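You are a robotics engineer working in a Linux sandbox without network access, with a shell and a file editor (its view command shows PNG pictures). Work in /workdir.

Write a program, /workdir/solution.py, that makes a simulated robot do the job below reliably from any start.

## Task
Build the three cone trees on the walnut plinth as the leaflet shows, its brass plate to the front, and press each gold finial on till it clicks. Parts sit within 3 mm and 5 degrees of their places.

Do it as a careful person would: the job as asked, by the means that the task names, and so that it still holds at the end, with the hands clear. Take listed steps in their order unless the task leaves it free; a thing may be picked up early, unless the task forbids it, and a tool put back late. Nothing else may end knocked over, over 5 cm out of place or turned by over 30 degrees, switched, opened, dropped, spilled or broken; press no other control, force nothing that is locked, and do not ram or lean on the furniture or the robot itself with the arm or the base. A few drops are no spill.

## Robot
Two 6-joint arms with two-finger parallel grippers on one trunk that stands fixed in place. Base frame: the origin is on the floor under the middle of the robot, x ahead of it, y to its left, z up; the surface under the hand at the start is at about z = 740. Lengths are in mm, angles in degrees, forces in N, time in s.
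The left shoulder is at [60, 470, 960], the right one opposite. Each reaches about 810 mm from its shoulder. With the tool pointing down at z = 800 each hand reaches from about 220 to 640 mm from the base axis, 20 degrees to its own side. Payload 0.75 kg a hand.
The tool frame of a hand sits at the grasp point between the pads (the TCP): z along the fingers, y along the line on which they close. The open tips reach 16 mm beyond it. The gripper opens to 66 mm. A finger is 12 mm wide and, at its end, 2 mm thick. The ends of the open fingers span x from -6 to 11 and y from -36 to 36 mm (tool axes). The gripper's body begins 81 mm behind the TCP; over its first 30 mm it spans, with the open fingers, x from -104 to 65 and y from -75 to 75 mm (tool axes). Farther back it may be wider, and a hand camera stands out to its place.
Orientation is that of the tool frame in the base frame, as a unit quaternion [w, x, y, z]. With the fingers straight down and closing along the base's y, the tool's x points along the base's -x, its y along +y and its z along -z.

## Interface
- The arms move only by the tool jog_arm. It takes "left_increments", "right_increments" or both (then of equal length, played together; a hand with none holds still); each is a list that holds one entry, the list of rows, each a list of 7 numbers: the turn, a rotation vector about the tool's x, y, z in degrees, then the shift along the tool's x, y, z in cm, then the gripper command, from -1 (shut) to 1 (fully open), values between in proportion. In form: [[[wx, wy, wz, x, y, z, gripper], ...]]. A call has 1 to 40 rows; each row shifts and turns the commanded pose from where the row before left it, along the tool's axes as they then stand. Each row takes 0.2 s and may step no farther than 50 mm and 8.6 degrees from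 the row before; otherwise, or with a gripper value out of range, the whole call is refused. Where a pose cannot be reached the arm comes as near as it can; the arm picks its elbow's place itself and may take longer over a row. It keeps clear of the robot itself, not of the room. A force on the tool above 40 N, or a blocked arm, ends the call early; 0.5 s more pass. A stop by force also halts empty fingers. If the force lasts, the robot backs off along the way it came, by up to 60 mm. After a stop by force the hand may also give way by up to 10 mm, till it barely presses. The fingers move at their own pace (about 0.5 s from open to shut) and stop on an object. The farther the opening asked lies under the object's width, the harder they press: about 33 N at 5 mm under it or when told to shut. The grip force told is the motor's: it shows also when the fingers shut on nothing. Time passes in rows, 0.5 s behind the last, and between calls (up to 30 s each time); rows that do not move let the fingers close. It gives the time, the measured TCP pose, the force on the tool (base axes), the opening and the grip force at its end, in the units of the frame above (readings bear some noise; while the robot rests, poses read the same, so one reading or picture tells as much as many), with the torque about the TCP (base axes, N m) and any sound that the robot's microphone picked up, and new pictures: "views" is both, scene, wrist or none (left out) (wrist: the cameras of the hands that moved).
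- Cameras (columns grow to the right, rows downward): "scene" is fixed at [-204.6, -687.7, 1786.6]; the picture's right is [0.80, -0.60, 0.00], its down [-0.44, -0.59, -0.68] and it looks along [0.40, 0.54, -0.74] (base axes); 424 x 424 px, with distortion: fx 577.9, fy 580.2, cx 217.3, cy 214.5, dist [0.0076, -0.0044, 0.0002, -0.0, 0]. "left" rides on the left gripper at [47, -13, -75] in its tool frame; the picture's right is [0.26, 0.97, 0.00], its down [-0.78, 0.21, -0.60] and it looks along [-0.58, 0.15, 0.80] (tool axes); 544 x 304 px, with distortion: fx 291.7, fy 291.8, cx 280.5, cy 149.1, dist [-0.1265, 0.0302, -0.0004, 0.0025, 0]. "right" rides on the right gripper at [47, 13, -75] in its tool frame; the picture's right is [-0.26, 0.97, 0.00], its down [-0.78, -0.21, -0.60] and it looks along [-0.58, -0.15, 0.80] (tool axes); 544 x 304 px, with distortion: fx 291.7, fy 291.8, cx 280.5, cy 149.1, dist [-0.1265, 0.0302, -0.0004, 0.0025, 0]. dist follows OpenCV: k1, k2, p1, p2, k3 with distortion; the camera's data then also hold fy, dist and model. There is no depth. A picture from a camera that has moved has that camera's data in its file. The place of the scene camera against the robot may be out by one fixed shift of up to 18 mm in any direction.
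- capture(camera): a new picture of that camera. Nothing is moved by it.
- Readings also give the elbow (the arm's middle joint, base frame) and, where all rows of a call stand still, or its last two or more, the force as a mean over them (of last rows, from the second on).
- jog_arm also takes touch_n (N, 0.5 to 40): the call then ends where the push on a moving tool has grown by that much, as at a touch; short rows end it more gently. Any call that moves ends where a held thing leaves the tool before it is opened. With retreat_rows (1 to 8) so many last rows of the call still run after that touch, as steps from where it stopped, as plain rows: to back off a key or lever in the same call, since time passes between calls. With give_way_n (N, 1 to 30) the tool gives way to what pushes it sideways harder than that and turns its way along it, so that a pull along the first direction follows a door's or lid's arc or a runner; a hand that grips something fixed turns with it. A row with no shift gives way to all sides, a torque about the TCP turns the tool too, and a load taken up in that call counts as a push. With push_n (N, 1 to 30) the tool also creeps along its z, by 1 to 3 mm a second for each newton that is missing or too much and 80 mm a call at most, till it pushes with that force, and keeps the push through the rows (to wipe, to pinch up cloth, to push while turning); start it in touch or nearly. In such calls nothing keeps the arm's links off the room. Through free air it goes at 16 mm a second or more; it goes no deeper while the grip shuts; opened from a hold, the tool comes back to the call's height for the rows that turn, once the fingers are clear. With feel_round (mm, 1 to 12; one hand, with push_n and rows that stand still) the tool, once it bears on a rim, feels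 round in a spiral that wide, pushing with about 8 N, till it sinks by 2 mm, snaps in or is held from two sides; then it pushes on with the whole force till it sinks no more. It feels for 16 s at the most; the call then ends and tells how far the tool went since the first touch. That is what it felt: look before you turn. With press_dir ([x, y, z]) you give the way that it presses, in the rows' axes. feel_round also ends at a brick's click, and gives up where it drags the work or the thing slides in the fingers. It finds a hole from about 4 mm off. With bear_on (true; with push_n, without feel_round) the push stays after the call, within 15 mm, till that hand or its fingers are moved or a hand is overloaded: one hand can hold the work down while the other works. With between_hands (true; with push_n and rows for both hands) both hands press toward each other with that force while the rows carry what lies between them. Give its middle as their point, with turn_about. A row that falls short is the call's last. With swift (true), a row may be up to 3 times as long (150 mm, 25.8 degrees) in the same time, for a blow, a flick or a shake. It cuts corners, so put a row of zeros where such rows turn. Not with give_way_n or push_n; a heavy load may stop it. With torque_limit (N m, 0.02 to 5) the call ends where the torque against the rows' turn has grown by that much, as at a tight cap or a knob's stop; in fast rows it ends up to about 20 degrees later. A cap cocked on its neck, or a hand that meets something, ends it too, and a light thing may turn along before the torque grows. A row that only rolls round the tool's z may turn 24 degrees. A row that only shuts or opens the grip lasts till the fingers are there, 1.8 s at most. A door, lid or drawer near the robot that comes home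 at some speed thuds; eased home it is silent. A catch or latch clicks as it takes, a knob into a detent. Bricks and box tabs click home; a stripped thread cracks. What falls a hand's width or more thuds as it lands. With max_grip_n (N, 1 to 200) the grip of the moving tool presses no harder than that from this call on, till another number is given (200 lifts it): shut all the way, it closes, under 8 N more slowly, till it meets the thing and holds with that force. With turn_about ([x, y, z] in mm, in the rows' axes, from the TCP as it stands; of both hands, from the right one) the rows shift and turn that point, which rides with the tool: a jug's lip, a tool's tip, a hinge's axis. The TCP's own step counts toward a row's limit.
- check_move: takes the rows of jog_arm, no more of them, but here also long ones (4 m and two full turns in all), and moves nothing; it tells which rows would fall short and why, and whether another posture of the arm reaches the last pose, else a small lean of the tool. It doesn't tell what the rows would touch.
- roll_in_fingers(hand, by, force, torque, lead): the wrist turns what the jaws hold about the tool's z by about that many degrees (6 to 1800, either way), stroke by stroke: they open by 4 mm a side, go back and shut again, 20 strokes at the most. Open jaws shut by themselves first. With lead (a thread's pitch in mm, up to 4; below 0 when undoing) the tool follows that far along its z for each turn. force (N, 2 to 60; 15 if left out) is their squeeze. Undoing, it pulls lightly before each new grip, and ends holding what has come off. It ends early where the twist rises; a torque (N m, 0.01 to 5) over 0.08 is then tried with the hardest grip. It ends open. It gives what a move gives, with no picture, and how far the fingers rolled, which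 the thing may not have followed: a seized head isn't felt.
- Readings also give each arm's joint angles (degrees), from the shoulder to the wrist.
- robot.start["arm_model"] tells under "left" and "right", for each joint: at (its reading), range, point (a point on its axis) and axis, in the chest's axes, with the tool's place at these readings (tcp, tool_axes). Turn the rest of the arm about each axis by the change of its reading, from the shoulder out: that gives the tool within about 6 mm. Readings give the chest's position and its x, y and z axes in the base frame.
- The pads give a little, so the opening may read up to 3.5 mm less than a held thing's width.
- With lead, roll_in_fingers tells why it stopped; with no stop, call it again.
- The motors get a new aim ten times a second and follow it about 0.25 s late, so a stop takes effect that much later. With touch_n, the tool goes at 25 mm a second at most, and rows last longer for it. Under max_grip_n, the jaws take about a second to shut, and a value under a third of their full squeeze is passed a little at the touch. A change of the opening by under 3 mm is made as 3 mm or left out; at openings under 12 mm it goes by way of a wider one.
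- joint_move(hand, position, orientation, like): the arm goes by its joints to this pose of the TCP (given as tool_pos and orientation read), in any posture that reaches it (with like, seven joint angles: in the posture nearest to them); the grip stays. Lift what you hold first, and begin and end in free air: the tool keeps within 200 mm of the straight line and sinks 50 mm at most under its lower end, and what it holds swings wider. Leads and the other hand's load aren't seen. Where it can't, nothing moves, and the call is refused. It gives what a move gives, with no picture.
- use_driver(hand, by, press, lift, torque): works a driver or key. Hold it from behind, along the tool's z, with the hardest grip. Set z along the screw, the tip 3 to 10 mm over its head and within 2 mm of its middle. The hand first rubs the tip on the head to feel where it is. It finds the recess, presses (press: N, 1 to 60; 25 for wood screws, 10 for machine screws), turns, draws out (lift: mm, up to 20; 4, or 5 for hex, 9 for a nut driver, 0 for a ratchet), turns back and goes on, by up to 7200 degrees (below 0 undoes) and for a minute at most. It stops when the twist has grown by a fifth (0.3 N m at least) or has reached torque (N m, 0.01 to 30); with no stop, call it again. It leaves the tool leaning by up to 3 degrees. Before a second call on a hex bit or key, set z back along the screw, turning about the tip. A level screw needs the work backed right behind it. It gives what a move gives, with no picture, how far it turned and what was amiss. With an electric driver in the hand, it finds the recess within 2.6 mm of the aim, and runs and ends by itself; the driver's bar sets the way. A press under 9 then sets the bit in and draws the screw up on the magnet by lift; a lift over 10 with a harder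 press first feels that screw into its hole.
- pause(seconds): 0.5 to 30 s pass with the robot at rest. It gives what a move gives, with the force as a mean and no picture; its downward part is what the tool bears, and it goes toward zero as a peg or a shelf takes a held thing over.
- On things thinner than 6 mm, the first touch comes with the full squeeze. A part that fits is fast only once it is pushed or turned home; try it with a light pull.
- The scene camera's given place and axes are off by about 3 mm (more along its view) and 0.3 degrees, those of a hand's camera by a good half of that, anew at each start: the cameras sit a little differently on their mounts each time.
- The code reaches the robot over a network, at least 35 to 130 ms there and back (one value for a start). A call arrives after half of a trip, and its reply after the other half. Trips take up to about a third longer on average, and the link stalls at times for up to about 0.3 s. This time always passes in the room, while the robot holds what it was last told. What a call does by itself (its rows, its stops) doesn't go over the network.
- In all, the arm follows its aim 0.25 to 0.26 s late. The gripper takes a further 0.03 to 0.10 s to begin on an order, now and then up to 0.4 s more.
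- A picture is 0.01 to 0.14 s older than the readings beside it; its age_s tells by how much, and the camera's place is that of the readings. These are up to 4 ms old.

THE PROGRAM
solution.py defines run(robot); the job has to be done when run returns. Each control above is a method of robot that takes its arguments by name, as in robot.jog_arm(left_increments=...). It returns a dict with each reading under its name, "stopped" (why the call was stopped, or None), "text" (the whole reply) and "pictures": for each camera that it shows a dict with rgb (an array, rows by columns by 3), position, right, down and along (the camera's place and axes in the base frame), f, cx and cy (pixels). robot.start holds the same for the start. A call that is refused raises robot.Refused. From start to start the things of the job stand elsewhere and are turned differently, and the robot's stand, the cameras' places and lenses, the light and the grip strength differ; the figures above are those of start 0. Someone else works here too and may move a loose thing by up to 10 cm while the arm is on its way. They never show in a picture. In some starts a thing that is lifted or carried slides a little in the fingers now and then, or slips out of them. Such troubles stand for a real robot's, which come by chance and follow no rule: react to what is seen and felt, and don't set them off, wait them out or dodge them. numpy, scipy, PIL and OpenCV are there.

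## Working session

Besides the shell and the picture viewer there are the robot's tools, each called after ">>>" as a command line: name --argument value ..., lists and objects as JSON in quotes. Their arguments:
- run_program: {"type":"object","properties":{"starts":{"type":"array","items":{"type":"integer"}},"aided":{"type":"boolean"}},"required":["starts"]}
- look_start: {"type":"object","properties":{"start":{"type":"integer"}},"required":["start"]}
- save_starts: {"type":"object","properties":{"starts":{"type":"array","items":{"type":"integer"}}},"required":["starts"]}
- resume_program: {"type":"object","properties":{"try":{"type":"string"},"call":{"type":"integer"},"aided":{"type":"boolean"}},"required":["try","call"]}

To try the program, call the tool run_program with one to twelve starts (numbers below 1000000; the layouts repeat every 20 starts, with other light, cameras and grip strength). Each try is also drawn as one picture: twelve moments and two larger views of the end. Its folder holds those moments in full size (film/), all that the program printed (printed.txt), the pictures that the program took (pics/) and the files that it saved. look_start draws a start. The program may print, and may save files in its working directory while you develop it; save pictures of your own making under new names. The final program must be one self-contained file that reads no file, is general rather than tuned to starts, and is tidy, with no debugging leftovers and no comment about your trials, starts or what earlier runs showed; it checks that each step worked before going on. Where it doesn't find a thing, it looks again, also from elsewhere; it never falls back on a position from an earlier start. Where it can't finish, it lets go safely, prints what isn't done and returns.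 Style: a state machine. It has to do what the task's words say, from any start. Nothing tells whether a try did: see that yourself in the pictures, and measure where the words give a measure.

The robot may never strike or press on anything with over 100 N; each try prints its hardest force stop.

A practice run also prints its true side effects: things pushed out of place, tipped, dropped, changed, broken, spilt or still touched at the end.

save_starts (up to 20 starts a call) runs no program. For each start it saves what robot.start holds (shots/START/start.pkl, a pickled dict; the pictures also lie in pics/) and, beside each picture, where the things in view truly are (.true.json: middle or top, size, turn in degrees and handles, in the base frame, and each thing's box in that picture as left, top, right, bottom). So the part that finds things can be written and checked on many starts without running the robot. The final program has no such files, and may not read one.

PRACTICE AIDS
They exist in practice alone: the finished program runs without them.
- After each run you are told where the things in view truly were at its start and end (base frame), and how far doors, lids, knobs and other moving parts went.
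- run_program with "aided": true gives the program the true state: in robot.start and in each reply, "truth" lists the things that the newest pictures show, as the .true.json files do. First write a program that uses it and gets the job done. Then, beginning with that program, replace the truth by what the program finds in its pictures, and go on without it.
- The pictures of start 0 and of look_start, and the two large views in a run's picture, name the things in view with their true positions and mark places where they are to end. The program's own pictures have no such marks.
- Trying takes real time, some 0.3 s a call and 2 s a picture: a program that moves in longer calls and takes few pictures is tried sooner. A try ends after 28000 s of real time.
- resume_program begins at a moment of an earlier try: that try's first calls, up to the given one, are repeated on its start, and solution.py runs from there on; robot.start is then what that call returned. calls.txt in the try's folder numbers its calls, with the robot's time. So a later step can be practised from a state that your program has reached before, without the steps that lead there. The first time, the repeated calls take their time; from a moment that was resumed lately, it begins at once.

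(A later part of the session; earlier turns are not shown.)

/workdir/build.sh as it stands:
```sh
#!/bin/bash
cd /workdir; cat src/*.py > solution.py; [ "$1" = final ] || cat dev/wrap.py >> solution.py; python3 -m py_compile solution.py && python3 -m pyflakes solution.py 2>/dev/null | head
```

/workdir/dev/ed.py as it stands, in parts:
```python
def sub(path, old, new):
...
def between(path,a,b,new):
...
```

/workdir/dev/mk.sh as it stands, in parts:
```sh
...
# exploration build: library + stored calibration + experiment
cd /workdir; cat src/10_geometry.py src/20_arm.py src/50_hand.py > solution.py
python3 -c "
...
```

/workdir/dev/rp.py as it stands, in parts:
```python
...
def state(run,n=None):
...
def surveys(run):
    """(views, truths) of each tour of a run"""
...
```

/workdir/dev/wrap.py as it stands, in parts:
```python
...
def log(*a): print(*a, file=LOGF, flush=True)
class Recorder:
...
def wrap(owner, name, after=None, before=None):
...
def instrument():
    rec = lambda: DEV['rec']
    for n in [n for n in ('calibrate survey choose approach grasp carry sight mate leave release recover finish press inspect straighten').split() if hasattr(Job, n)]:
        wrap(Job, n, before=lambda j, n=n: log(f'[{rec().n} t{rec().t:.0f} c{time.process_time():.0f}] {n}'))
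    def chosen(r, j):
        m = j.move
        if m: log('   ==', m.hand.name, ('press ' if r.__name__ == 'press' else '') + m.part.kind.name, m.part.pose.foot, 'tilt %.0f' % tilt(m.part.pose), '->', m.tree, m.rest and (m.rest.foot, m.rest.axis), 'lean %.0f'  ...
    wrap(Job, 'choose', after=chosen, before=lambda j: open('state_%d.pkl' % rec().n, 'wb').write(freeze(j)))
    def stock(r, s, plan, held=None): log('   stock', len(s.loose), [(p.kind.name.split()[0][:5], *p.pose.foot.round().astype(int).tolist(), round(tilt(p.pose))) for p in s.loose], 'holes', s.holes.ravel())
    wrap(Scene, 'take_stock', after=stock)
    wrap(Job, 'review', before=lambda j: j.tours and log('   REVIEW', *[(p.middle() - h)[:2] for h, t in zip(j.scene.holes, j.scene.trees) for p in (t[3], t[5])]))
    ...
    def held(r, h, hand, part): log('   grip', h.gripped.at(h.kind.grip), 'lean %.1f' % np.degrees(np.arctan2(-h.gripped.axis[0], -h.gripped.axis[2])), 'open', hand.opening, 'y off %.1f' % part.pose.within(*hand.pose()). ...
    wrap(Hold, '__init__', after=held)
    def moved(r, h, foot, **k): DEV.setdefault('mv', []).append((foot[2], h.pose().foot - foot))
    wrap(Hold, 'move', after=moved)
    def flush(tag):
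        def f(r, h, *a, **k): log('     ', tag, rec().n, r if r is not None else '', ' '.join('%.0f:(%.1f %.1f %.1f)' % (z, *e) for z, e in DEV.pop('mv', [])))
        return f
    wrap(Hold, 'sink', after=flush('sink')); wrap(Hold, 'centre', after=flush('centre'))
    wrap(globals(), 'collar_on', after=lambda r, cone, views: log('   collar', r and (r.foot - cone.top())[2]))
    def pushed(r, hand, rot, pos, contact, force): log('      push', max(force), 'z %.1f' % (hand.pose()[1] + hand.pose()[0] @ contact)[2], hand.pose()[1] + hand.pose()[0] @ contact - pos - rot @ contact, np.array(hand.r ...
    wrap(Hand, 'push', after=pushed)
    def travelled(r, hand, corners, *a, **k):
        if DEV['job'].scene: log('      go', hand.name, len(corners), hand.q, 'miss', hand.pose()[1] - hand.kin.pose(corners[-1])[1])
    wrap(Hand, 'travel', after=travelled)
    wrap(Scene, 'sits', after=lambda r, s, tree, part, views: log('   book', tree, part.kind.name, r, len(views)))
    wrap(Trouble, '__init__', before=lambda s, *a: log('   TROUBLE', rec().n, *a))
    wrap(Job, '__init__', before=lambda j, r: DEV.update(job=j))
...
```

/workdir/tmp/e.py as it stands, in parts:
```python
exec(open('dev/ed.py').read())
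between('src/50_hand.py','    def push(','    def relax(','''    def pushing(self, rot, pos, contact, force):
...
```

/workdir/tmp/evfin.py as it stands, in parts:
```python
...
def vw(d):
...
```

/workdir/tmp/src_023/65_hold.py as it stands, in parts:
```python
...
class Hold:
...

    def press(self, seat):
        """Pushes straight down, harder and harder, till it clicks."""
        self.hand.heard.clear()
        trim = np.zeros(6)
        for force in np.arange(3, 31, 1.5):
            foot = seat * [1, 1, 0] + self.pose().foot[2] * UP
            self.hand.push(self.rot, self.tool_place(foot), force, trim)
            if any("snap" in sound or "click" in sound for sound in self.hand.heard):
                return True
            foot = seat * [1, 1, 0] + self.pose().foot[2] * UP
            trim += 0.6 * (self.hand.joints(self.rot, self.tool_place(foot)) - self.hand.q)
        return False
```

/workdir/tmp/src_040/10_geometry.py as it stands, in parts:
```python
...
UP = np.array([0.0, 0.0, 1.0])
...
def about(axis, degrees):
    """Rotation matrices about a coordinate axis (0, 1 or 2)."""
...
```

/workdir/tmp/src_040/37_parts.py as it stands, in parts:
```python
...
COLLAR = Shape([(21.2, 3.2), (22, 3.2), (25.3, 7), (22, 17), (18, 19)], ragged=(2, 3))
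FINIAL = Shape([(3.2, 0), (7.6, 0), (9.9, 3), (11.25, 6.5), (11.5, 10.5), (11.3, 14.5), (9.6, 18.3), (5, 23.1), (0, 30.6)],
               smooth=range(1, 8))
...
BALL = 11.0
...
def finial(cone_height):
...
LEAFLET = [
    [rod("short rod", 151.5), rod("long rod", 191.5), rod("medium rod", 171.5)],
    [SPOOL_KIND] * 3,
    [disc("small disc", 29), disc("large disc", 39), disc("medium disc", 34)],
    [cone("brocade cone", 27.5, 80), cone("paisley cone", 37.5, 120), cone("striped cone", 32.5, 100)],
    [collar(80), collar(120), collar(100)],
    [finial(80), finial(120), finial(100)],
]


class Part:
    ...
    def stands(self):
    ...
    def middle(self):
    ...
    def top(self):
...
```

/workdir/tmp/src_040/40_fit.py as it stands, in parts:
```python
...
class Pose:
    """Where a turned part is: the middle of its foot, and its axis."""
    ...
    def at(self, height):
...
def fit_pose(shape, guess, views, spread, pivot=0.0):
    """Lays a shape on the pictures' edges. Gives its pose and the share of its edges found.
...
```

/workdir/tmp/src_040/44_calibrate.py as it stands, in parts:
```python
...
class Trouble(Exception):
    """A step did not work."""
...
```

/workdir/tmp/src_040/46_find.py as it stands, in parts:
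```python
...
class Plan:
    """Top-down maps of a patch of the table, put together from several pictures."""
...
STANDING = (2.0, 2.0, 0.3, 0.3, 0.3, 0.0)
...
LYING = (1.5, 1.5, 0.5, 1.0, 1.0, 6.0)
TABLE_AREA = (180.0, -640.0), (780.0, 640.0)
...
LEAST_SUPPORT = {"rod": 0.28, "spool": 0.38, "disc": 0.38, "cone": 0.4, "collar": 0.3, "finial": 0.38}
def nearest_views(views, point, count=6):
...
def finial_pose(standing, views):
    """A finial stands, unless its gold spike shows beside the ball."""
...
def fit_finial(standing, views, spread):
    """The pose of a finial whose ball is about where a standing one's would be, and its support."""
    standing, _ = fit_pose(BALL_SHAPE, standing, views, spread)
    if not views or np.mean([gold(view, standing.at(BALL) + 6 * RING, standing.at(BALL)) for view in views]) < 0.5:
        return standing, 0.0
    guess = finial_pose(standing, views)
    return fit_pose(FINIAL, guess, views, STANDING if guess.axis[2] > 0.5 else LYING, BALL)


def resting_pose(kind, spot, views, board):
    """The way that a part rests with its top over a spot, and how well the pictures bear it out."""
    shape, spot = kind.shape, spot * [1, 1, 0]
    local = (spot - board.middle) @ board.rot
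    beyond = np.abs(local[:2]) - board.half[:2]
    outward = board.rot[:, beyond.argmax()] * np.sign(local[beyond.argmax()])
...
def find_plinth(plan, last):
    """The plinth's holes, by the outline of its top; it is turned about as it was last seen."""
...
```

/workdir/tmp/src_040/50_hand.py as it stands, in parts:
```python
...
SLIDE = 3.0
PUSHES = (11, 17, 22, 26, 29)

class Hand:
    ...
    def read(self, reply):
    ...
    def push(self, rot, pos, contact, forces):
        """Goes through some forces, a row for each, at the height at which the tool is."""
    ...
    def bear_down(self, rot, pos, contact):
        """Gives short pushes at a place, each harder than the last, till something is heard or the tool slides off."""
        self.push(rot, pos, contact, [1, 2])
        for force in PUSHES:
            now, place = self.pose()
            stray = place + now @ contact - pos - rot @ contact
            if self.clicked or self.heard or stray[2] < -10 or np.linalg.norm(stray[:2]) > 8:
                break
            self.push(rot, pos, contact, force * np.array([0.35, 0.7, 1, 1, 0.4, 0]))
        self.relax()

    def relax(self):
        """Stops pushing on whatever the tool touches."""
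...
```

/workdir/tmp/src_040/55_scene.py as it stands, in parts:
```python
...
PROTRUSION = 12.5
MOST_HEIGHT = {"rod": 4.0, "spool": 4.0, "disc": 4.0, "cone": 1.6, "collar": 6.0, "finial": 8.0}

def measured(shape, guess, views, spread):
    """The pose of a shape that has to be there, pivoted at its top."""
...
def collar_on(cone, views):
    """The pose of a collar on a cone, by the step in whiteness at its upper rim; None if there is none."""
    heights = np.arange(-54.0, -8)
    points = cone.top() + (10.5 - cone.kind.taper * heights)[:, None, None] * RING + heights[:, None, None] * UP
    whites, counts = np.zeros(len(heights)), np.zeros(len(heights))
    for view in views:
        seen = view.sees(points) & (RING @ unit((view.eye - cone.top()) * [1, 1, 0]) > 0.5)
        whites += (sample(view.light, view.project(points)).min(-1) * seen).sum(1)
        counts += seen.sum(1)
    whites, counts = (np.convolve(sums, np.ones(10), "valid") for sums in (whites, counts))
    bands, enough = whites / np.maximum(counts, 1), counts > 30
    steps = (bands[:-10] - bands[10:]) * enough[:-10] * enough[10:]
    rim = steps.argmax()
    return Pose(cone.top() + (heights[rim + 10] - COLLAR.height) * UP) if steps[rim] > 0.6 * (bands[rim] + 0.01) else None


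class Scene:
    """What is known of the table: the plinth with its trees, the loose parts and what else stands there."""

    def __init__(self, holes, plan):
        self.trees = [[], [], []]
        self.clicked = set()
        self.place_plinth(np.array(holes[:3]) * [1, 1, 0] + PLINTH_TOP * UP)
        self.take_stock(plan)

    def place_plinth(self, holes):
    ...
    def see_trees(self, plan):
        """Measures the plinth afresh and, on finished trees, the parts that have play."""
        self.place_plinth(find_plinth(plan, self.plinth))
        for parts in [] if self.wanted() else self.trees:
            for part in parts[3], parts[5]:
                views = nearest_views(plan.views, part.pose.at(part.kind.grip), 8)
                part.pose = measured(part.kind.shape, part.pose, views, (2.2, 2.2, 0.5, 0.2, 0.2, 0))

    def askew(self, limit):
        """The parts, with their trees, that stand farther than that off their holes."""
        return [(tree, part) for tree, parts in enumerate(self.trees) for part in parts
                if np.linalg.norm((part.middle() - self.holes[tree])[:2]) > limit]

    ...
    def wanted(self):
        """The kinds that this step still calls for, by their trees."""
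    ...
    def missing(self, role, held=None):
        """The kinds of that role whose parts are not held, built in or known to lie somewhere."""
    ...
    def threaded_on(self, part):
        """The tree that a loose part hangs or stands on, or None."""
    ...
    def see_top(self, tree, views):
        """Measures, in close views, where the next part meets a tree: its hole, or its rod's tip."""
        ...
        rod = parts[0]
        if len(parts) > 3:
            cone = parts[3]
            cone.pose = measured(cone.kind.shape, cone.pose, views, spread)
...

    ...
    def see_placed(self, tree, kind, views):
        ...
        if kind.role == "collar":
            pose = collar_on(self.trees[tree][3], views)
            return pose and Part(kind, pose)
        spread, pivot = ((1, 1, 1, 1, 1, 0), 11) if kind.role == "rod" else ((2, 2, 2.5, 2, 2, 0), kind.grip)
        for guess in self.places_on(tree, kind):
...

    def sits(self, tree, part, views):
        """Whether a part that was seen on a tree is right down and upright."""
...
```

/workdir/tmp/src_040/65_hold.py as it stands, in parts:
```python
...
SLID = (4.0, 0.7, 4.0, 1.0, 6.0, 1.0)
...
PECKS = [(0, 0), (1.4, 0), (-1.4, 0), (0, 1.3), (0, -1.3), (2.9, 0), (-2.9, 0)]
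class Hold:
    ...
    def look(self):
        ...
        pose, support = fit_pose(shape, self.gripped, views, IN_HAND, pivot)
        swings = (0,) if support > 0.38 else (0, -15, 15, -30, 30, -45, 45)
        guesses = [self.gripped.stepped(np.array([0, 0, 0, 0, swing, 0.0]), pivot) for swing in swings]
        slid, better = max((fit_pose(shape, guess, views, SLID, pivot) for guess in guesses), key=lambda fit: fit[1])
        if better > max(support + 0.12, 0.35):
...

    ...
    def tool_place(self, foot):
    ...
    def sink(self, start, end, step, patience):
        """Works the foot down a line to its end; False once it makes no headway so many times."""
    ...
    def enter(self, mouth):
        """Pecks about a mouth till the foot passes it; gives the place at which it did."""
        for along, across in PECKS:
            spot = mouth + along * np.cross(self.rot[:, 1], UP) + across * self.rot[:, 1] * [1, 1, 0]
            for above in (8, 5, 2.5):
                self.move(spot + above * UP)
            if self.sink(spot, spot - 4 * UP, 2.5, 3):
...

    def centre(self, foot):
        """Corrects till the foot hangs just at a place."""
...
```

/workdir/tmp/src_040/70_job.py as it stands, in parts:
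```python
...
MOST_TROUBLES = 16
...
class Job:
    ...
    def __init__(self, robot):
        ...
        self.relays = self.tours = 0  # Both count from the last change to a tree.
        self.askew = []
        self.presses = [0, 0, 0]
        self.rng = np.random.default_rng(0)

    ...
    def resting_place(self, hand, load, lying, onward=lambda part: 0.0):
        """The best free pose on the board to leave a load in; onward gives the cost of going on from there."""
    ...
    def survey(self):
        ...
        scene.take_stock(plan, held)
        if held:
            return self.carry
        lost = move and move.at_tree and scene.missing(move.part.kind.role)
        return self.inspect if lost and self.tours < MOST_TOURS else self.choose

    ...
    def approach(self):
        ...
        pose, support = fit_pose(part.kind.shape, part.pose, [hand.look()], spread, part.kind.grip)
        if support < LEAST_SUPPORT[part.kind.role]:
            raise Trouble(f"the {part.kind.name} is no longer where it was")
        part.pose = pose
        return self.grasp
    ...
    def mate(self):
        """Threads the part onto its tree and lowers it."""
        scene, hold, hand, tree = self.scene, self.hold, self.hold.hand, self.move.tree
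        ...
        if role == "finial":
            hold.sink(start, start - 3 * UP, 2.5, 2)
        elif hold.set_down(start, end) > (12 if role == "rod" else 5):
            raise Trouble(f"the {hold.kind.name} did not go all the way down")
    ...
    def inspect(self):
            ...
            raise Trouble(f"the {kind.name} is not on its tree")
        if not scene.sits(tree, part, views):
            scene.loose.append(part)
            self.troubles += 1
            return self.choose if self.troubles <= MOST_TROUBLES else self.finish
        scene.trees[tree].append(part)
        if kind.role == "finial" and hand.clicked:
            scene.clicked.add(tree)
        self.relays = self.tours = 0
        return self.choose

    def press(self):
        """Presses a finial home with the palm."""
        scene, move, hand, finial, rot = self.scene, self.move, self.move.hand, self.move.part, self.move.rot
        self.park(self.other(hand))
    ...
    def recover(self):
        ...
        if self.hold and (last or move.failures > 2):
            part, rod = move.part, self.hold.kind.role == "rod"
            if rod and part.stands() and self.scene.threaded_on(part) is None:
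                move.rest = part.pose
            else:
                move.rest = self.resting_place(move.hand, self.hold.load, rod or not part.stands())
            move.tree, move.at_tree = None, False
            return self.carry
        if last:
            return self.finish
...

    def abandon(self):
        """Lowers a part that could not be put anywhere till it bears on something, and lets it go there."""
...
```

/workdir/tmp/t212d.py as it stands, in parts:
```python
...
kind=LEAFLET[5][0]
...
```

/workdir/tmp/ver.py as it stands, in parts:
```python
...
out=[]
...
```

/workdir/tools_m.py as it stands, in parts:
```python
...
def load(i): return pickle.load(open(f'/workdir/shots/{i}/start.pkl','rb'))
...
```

View /workdir/tmp/a.png

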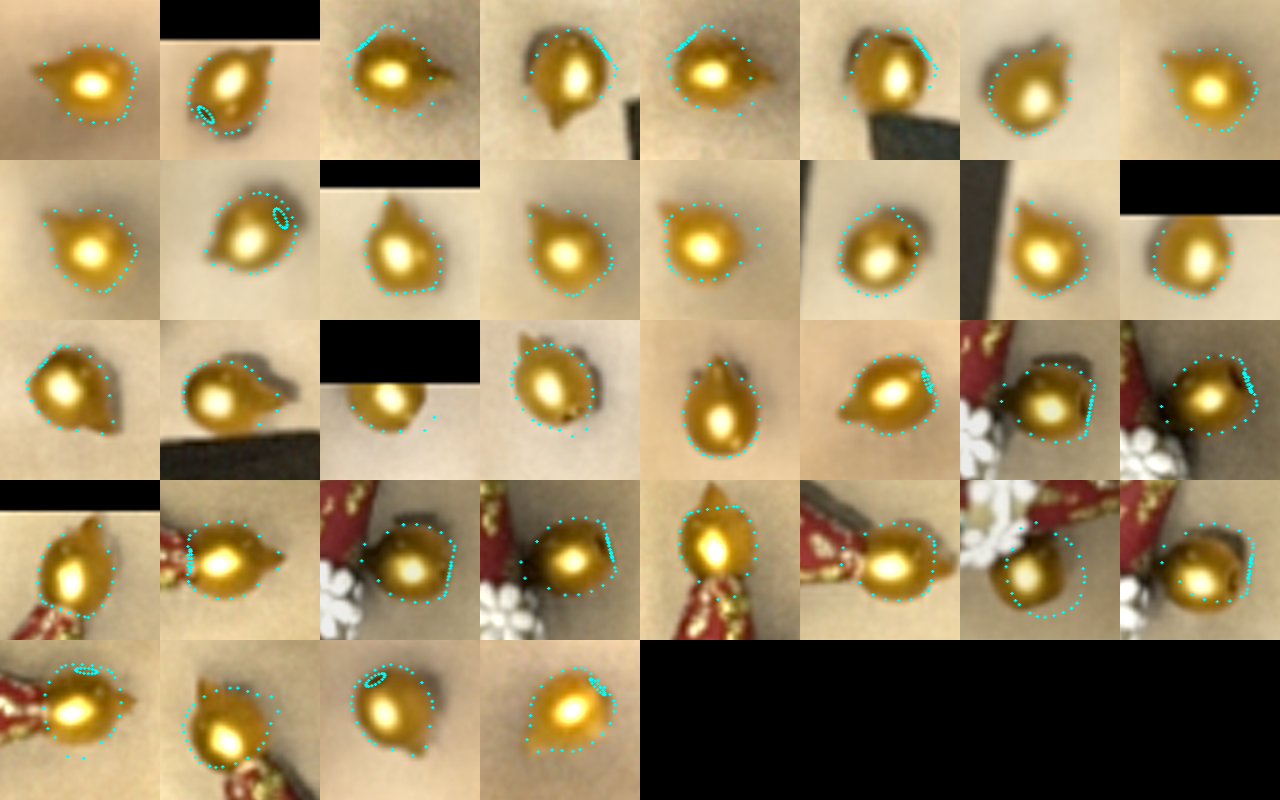

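```bash
cd /workdir && cat dev/ed.py && cat > tmp/edit1.py <<'E'
exec(open('dev/ed.py').read())
# --- lying finials
sub('src/46_find.py','''    guess = finial_pose(standing, views)
    return fit_pose(FINIAL, guess, views, STANDING if guess.axis[2] > 0.5 else LYING, BALL)
''','''    guess = finial_pose(standing, views)
    if guess is standing:
        return fit_pose(FINIAL, standing, views, STANDING, BALL)
    pose, support = fit_pose(FINIAL, guess, views, LYING, BALL)
    # What looks like the spike may be the side of a ball that lies a little farther that way.
    guesses = [Pose(guess.at(BALL + 2) - BALL * axis, axis) for axis in about(2, np.arange(90, 271, 45)) @ guess.axis]
    turned, better = best_fit(FINIAL, guesses, views, (2, 2, 0.5, 1, 1, 12), BALL)
    return (turned, better) if better > support + 0.1 else (pose, support)
''')
open('src/40_fit.py','a').write('''

def best_fit(shape, guesses, views, spread, pivot):
    return max((fit_pose(shape, guess, views, spread, pivot) for guess in guesses), key=lambda fit: fit[1])
''')
# --- in hand
sub('src/65_hold.py','''        swings = (0,) if support > 0.38 else (0, -15, 15, -30, 30, -45, 45)
''','''        swings = [0] if support > 0.38 else range(-45, 46, 15) if support > 0.12 else range(-90, 91, 15)
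''')
sub('src/65_hold.py','''max((fit_pose(shape, guess, views, SLID, pivot) for guess in guesses), key=lambda fit: fit[1])''','''best_fit(shape, guesses, views, SLID, pivot)''')
sub('src/65_hold.py','''        for along, across in PECKS:
            spot = mouth + along * np.cross(self.rot[:, 1], UP) + across * self.rot[:, 1] * [1, 1, 0]
            for above in (8, 5, 2.5):
''','''        self.move(mouth + min(self.pose().foot[2] - mouth[2], 8) * UP)
        for along, across in PECKS:
            spot = mouth + along * np.cross(self.rot[:, 1], UP) + across * self.rot[:, 1] * [1, 1, 0]
            for above in (5, 2.5):
''')
sub('src/65_hold.py','''    def centre(self, foot):''','''    def press(self, seat):
        """Pushes the part down ever harder, till something is heard or it slides in the fingers."""
        hand, aim = self.hand, self.tool_place(seat)
        with contextlib.suppress(Trouble):
            for force in np.arange(1.5, 19, 1.5):
                stray = self.pose().foot - seat
                if hand.clicked or hand.heard or stray[2] < -1.8:
                    break
                aim = aim - stray / 2
                hand.push(self.rot, aim, self.load.pose.at(self.kind.grip), [force - 0.75, force])
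        hand.relax()

    def centre(self, foot):''')
# --- palm
sub('src/50_hand.py','PUSHES = (11, 17, 22, 26, 29)','PUSHES = (15, 20, 25, 29)')
sub('src/50_hand.py','force * np.array([0.35, 0.7, 1, 1, 0.4, 0])','force * np.append(np.linspace(0.15, 1, 7), [1, 0.4, 0])')
# --- scene
sub('src/55_scene.py','"finial": 8.0}','"finial": 4.5}')
sub('src/55_scene.py','''    """The pose of a collar on a cone, by the step in whiteness at its upper rim; None if there is none."""''','''    """The pose of a collar on a cone, by the step in whiteness at its upper rim, and that step's share of the white."""''')
sub('src/55_scene.py','''    return Pose(cone.top() + (heights[rim + 10] - COLLAR.height) * UP) if steps[rim] > 0.6 * (bands[rim] + 0.01) else None''','''    return Pose(cone.top() + (heights[rim + 10] - COLLAR.height) * UP), steps[rim] / (bands[rim] + 0.01)''')
sub('src/55_scene.py','''        """Measures the plinth afresh and, on finished trees, the parts that have play."""
        self.place_plinth(find_plinth(plan, self.plinth))
        for parts in [] if self.wanted() else self.trees:
            for part in parts[3], parts[5]:
                views = nearest_views(plan.views, part.pose.at(part.kind.grip), 8)
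                part.pose = measured(part.kind.shape, part.pose, views, (2.2, 2.2, 0.5, 0.2, 0.2, 0))
''','''        """Finds the plinth afresh, strikes off top parts that are gone, and measures what has play on finished trees."""
        self.place_plinth(find_plinth(plan, self.plinth))
        for tree, parts in enumerate(self.trees):
            while parts and surveyed(plan, parts, -1)[1] < 0.24:
                parts.pop()
                self.clicked.discard(tree)
        for parts in [] if self.wanted() else self.trees:
            for step in CONE_STEP, FINIAL_STEP:
                parts[step].pose = surveyed(plan, parts, step)[0]
''')
sub('src/55_scene.py','''class Scene:''','''def surveyed(plan, parts, step):
    """The pose of one of a tree's parts in a survey's pictures, and how well they bear it out."""
    part = parts[step]
    shape, views = part.kind.shape, nearest_views(plan.views, part.pose.at(part.kind.grip), 8)
    if part.kind.role == "collar":
        return collar_on(parts[CONE_STEP], views)
    return fit_pose(shape, part.pose, views, (2.2, 2.2, 0.5, 0.2, 0.2, 0), shape.height)


class Scene:''')
sub('src/55_scene.py','''        if len(parts) > 3:
            cone = parts[3]''','''        if len(parts) > CONE_STEP:
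            cone = parts[CONE_STEP]''')
sub('src/55_scene.py','''            pose = collar_on(self.trees[tree][3], views)
            return pose and Part(kind, pose)
''','''            pose, contrast = collar_on(self.trees[tree][CONE_STEP], views)
            return Part(kind, pose) if contrast > 0.6 else None
''')
sub('src/37_parts.py','''    [finial(80), finial(120), finial(100)],
]
''','''    [finial(80), finial(120), finial(100)],
]
CONE_STEP, FINIAL_STEP = 3, 5
''')
# --- job
sub('src/70_job.py','''        self.askew = []
''','''        self.askew = []
        self.doubted = []
''')
sub('src/70_job.py','''        if held:
            return self.carry
        lost = move and move.at_tree and scene.missing(move.part.kind.role)
''','''        due = move and scene.wanted().get(move.tree) is move.part.kind
        if held:
            return self.carry if due or move.tree is None else self.set_aside
        lost = due and move.at_tree and scene.missing(move.part.kind.role)
''')
sub('src/70_job.py','''        if support < LEAST_SUPPORT[part.kind.role]:
            raise Trouble(f"the {part.kind.name} is no longer where it was")
''','''        # Edges can be faint in the hand's shadow, so a part that a new survey has found at the same spot is believed.
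        found_again = any(np.linalg.norm(part.middle() - spot) < 5 for spot in self.doubted)
        if support < (0.09 if found_again else LEAST_SUPPORT[part.kind.role]):
            self.doubted.append(part.middle())
            raise Trouble(f"the {part.kind.name} was not seen where it had been")
''')
sub('src/70_job.py','''        """Threads the part onto its tree and lowers it."""''','''        """Threads the part onto its tree and lowers it; a finial is pressed as hard as the grip allows."""''')
sub('src/70_job.py','''            hold.sink(start, start - 3 * UP, 2.5, 2)
''','''            hold.sink(start, seat.foot + 2 * UP, 2.5, 2)
            if hold.pose().foot[2] - seat.foot[2] < MOST_HEIGHT[role]:
                hold.press(seat.foot)
''')
sub('src/70_job.py','''        if not scene.sits(tree, part, views):
            scene.loose.append(part)
            self.troubles += 1
            return self.choose if self.troubles <= MOST_TROUBLES else self.finish
        scene.trees[tree].append(part)
        if kind.role == "finial" and hand.clicked:
            scene.clicked.add(tree)
''','''        if kind.role == "finial" and hand.clicked:
            scene.clicked.add(tree)
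        elif not scene.sits(tree, part, views):
            scene.loose.append(part)
            self.troubles += 1
            return self.choose if self.troubles <= MOST_TROUBLES else self.finish
        scene.trees[tree].append(part)
''')
sub('src/70_job.py','''        """Presses a finial home with the palm."""''','''        """Presses a finial that has not yet clicked home with the palm."""''')
sub('src/70_job.py','''            part, rod = move.part, self.hold.kind.role == "rod"
            if rod and part.stands() and self.scene.threaded_on(part) is None:
                move.rest = part.pose
            else:
                move.rest = self.resting_place(move.hand, self.hold.load, rod or not part.stands())
            move.tree, move.at_tree = None, False
            return self.carry
''','''            return self.set_aside
''')
sub('src/70_job.py','''    def abandon(self):''','''    def set_aside(self):
        """Chooses a place to put the held part down: a rod's slot in the rack, or a free spot on the board."""
        move, part, rod = self.move, self.move.part, self.hold.kind.role == "rod"
        if rod and part.stands() and self.scene.threaded_on(part) is None:
            move.rest = part.pose
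        else:
            move.rest = self.resting_place(move.hand, self.hold.load, rod or not part.stands())
        move.tree, move.at_tree = None, False
        return self.carry

    def abandon(self):''')
sub('dev/wrap.py',"log('   collar', r and (r.foot - cone.top())[2]))","log('   collar %.1f %.2f' % ((r[0].foot - cone.top())[2], r[1])))")
sub('dev/wrap.py',"recover finish press","recover set_aside abandon finish press")
E
python3 tmp/edit1.py && ./build.sh && grep -n "def about" -A8 src/10_geometry.py
```

```text
def sub(path, old, new):
    s=open(path).read()
    assert s.count(old)==1,(path,old,s.count(old))
    open(path,'w').write(s.replace(old,new))
def between(path,a,b,new):
    s=open(path).read(); i=s.index(a); j=s.index(b,i)
    open(path,'w').write(s[:i]+new+s[j:])
36:def about(axis, degrees):
37-    """Rotation matrices about a coordinate axis (0, 1 or 2)."""
38-    a = np.radians(np.asarray(degrees, float))
39-    i, j = (axis + 1) % 3, (axis + 2) % 3
40-    m = np.zeros(a.shape + (3, 3))
41-    m[..., axis, axis] = 1
42-    m[..., i, i] = m[..., j, j] = np.cos(a)
43-    m[..., j, i] = np.sin(a)
44-    m[..., i, j] = -np.sin(a)
```

```bash
cd /workdir && cat > tmp/edit2.py <<'E'
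exec(open('dev/ed.py').read())
between('src/55_scene.py','def surveyed(','class Scene:','''def tree_fits(plan, hole, kinds):
    """For each part of a tree, its pose in a survey's pictures and how well they bear it out."""
    fits = []
    for kind in kinds:
        guess = Pose(hole + kind.seat * UP)
        views = nearest_views(plan.views, guess.at(kind.grip), 8)
        if kind.role == "collar":
            fits.append(collar_on(Part(kinds[CONE_STEP], fits[CONE_STEP][0]), views))
        else:
            fits.append(fit_pose(kind.shape, guess, views, (2.2, 2.2, 0.5, 0.2, 0.2, 0), kind.shape.height))
    return fits


''')
between('src/55_scene.py','''            while parts and surveyed''','''    def askew''','''            fits = tree_fits(plan, self.holes[tree], [step[tree] for step in LEAFLET[:len(parts) + 1]])
            while parts and max(support for _, support in fits[len(parts) - 1:]) < 0.24:
                parts.pop()
                self.clicked.discard(tree)
            if len(parts) == len(LEAFLET):
                for step in CONE_STEP, FINIAL_STEP:
                    parts[step].pose = fits[step][0]

''')
between('src/65_hold.py','''                stray = self.pose().foot - seat''','''        hand.relax()

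    def centre''','''                hand.push(self.rot, aim, self.load.pose.at(self.kind.grip), [force - 0.75, force])
                stray = self.pose().foot - seat
                if hand.heard or stray[2] < -1.8:
                    break
                aim = aim - stray / 2
''')
sub('src/70_job.py','''            hold.sink(start, seat.foot + 2 * UP, 2.5, 2)
            if hold.pose().foot[2] - seat.foot[2] < MOST_HEIGHT[role]:
                hold.press(seat.foot)
''','''            hold.sink(start, start - 4.5 * UP, 2.5, 2)
            if hold.pose().foot[2] - end[2] < MOST_HEIGHT[role] and not hand.clicked:
                hold.press(end)
''')
E
python3 tmp/edit2.py && ./build.sh && cat > tmp/evfin4.py <<'E'
exec(open('tmp/evfin.py').read().split("if __name")[0])
R=[]
for c in C:
    V=[vw(d) for d in c['pics']]; p,s=fit_finial(Pose(c['spot']),V,STANDING)
    if (c['match']<.36)==(s>.38) and s>0: print(c['run'][-8:],c['n'],c['spot'][:2],'m%.2f s%.2f'%(c['match'],s))
E
python3 tmp/evfin4.py; cat > tmp/tsee.py <<'E'
exec(open('/workdir/dev/rp.py').read())
for run in ('031_start106','039_start101'):
    d=glob.glob('runs/'+run)[0]; ns=sorted(int(f.split('_')[-1][:-4]) for f in glob.glob(d+'/state_*.pkl'))
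    for views,tr,n0 in surveys(run):
        nx=[n for n in ns if n0<n<n0+70]
        if not nx: continue
        sc=state(run,nx[0])['scene']; a=[len(t) for t in sc.trees]; plan=Plan(views,*TABLE_AREA); t0=time.time(); sc.see_trees(plan); print(run,n0,a,[len(t) for t in sc.trees],'%.1fs'%(time.time()-t0),[(t,p.kind.role) for t,p in sc.askew(2)])
E
python3 tmp/tsee.py
```

```text
start200 4 [246. -92.] m0.37 s0.20
start214 460 [ 228. -266.] m0.21 s0.41
start119 4 [ 528. -144.] m0.20 s0.45
start100 4 [246. -92.] m0.40 s0.22
start106 1042 [262. 176.] m0.41 s0.37
start106 1096 [286. 130.] m0.50 s0.32
start106 1096 [264. 178.] m0.41 s0.28
start109 4 [ 268. -572.] m0.20 s0.45
031_start106 4 [0, 0, 0] [0, 0, 0] 2.0s []
031_start106 524 [3, 3, 3] [3, 3, 3] 2.4s []
031_start106 845 [5, 5, 5] [5, 5, 5] 2.6s []
031_start106 1096 [5, 6, 5] [0, 6, 5] 2.6s [(1, 'cone')]
039_start101 4 [0, 0, 0] [0, 0, 0] 1.8s []
039_start101 506 [3, 3, 3] [3, 3, 3] 2.6s []
039_start101 596 [3, 4, 3] [3, 4, 3] 2.3s []
039_start101 969 [6, 6, 6] [6, 6, 6] 2.6s [(0, 'cone'), (0, 'finial')]
039_start101 1045 [6, 6, 6] [6, 6, 6] 2.4s []
```

```bash
cd /workdir; ./build.sh
```

```text
(no output)
```

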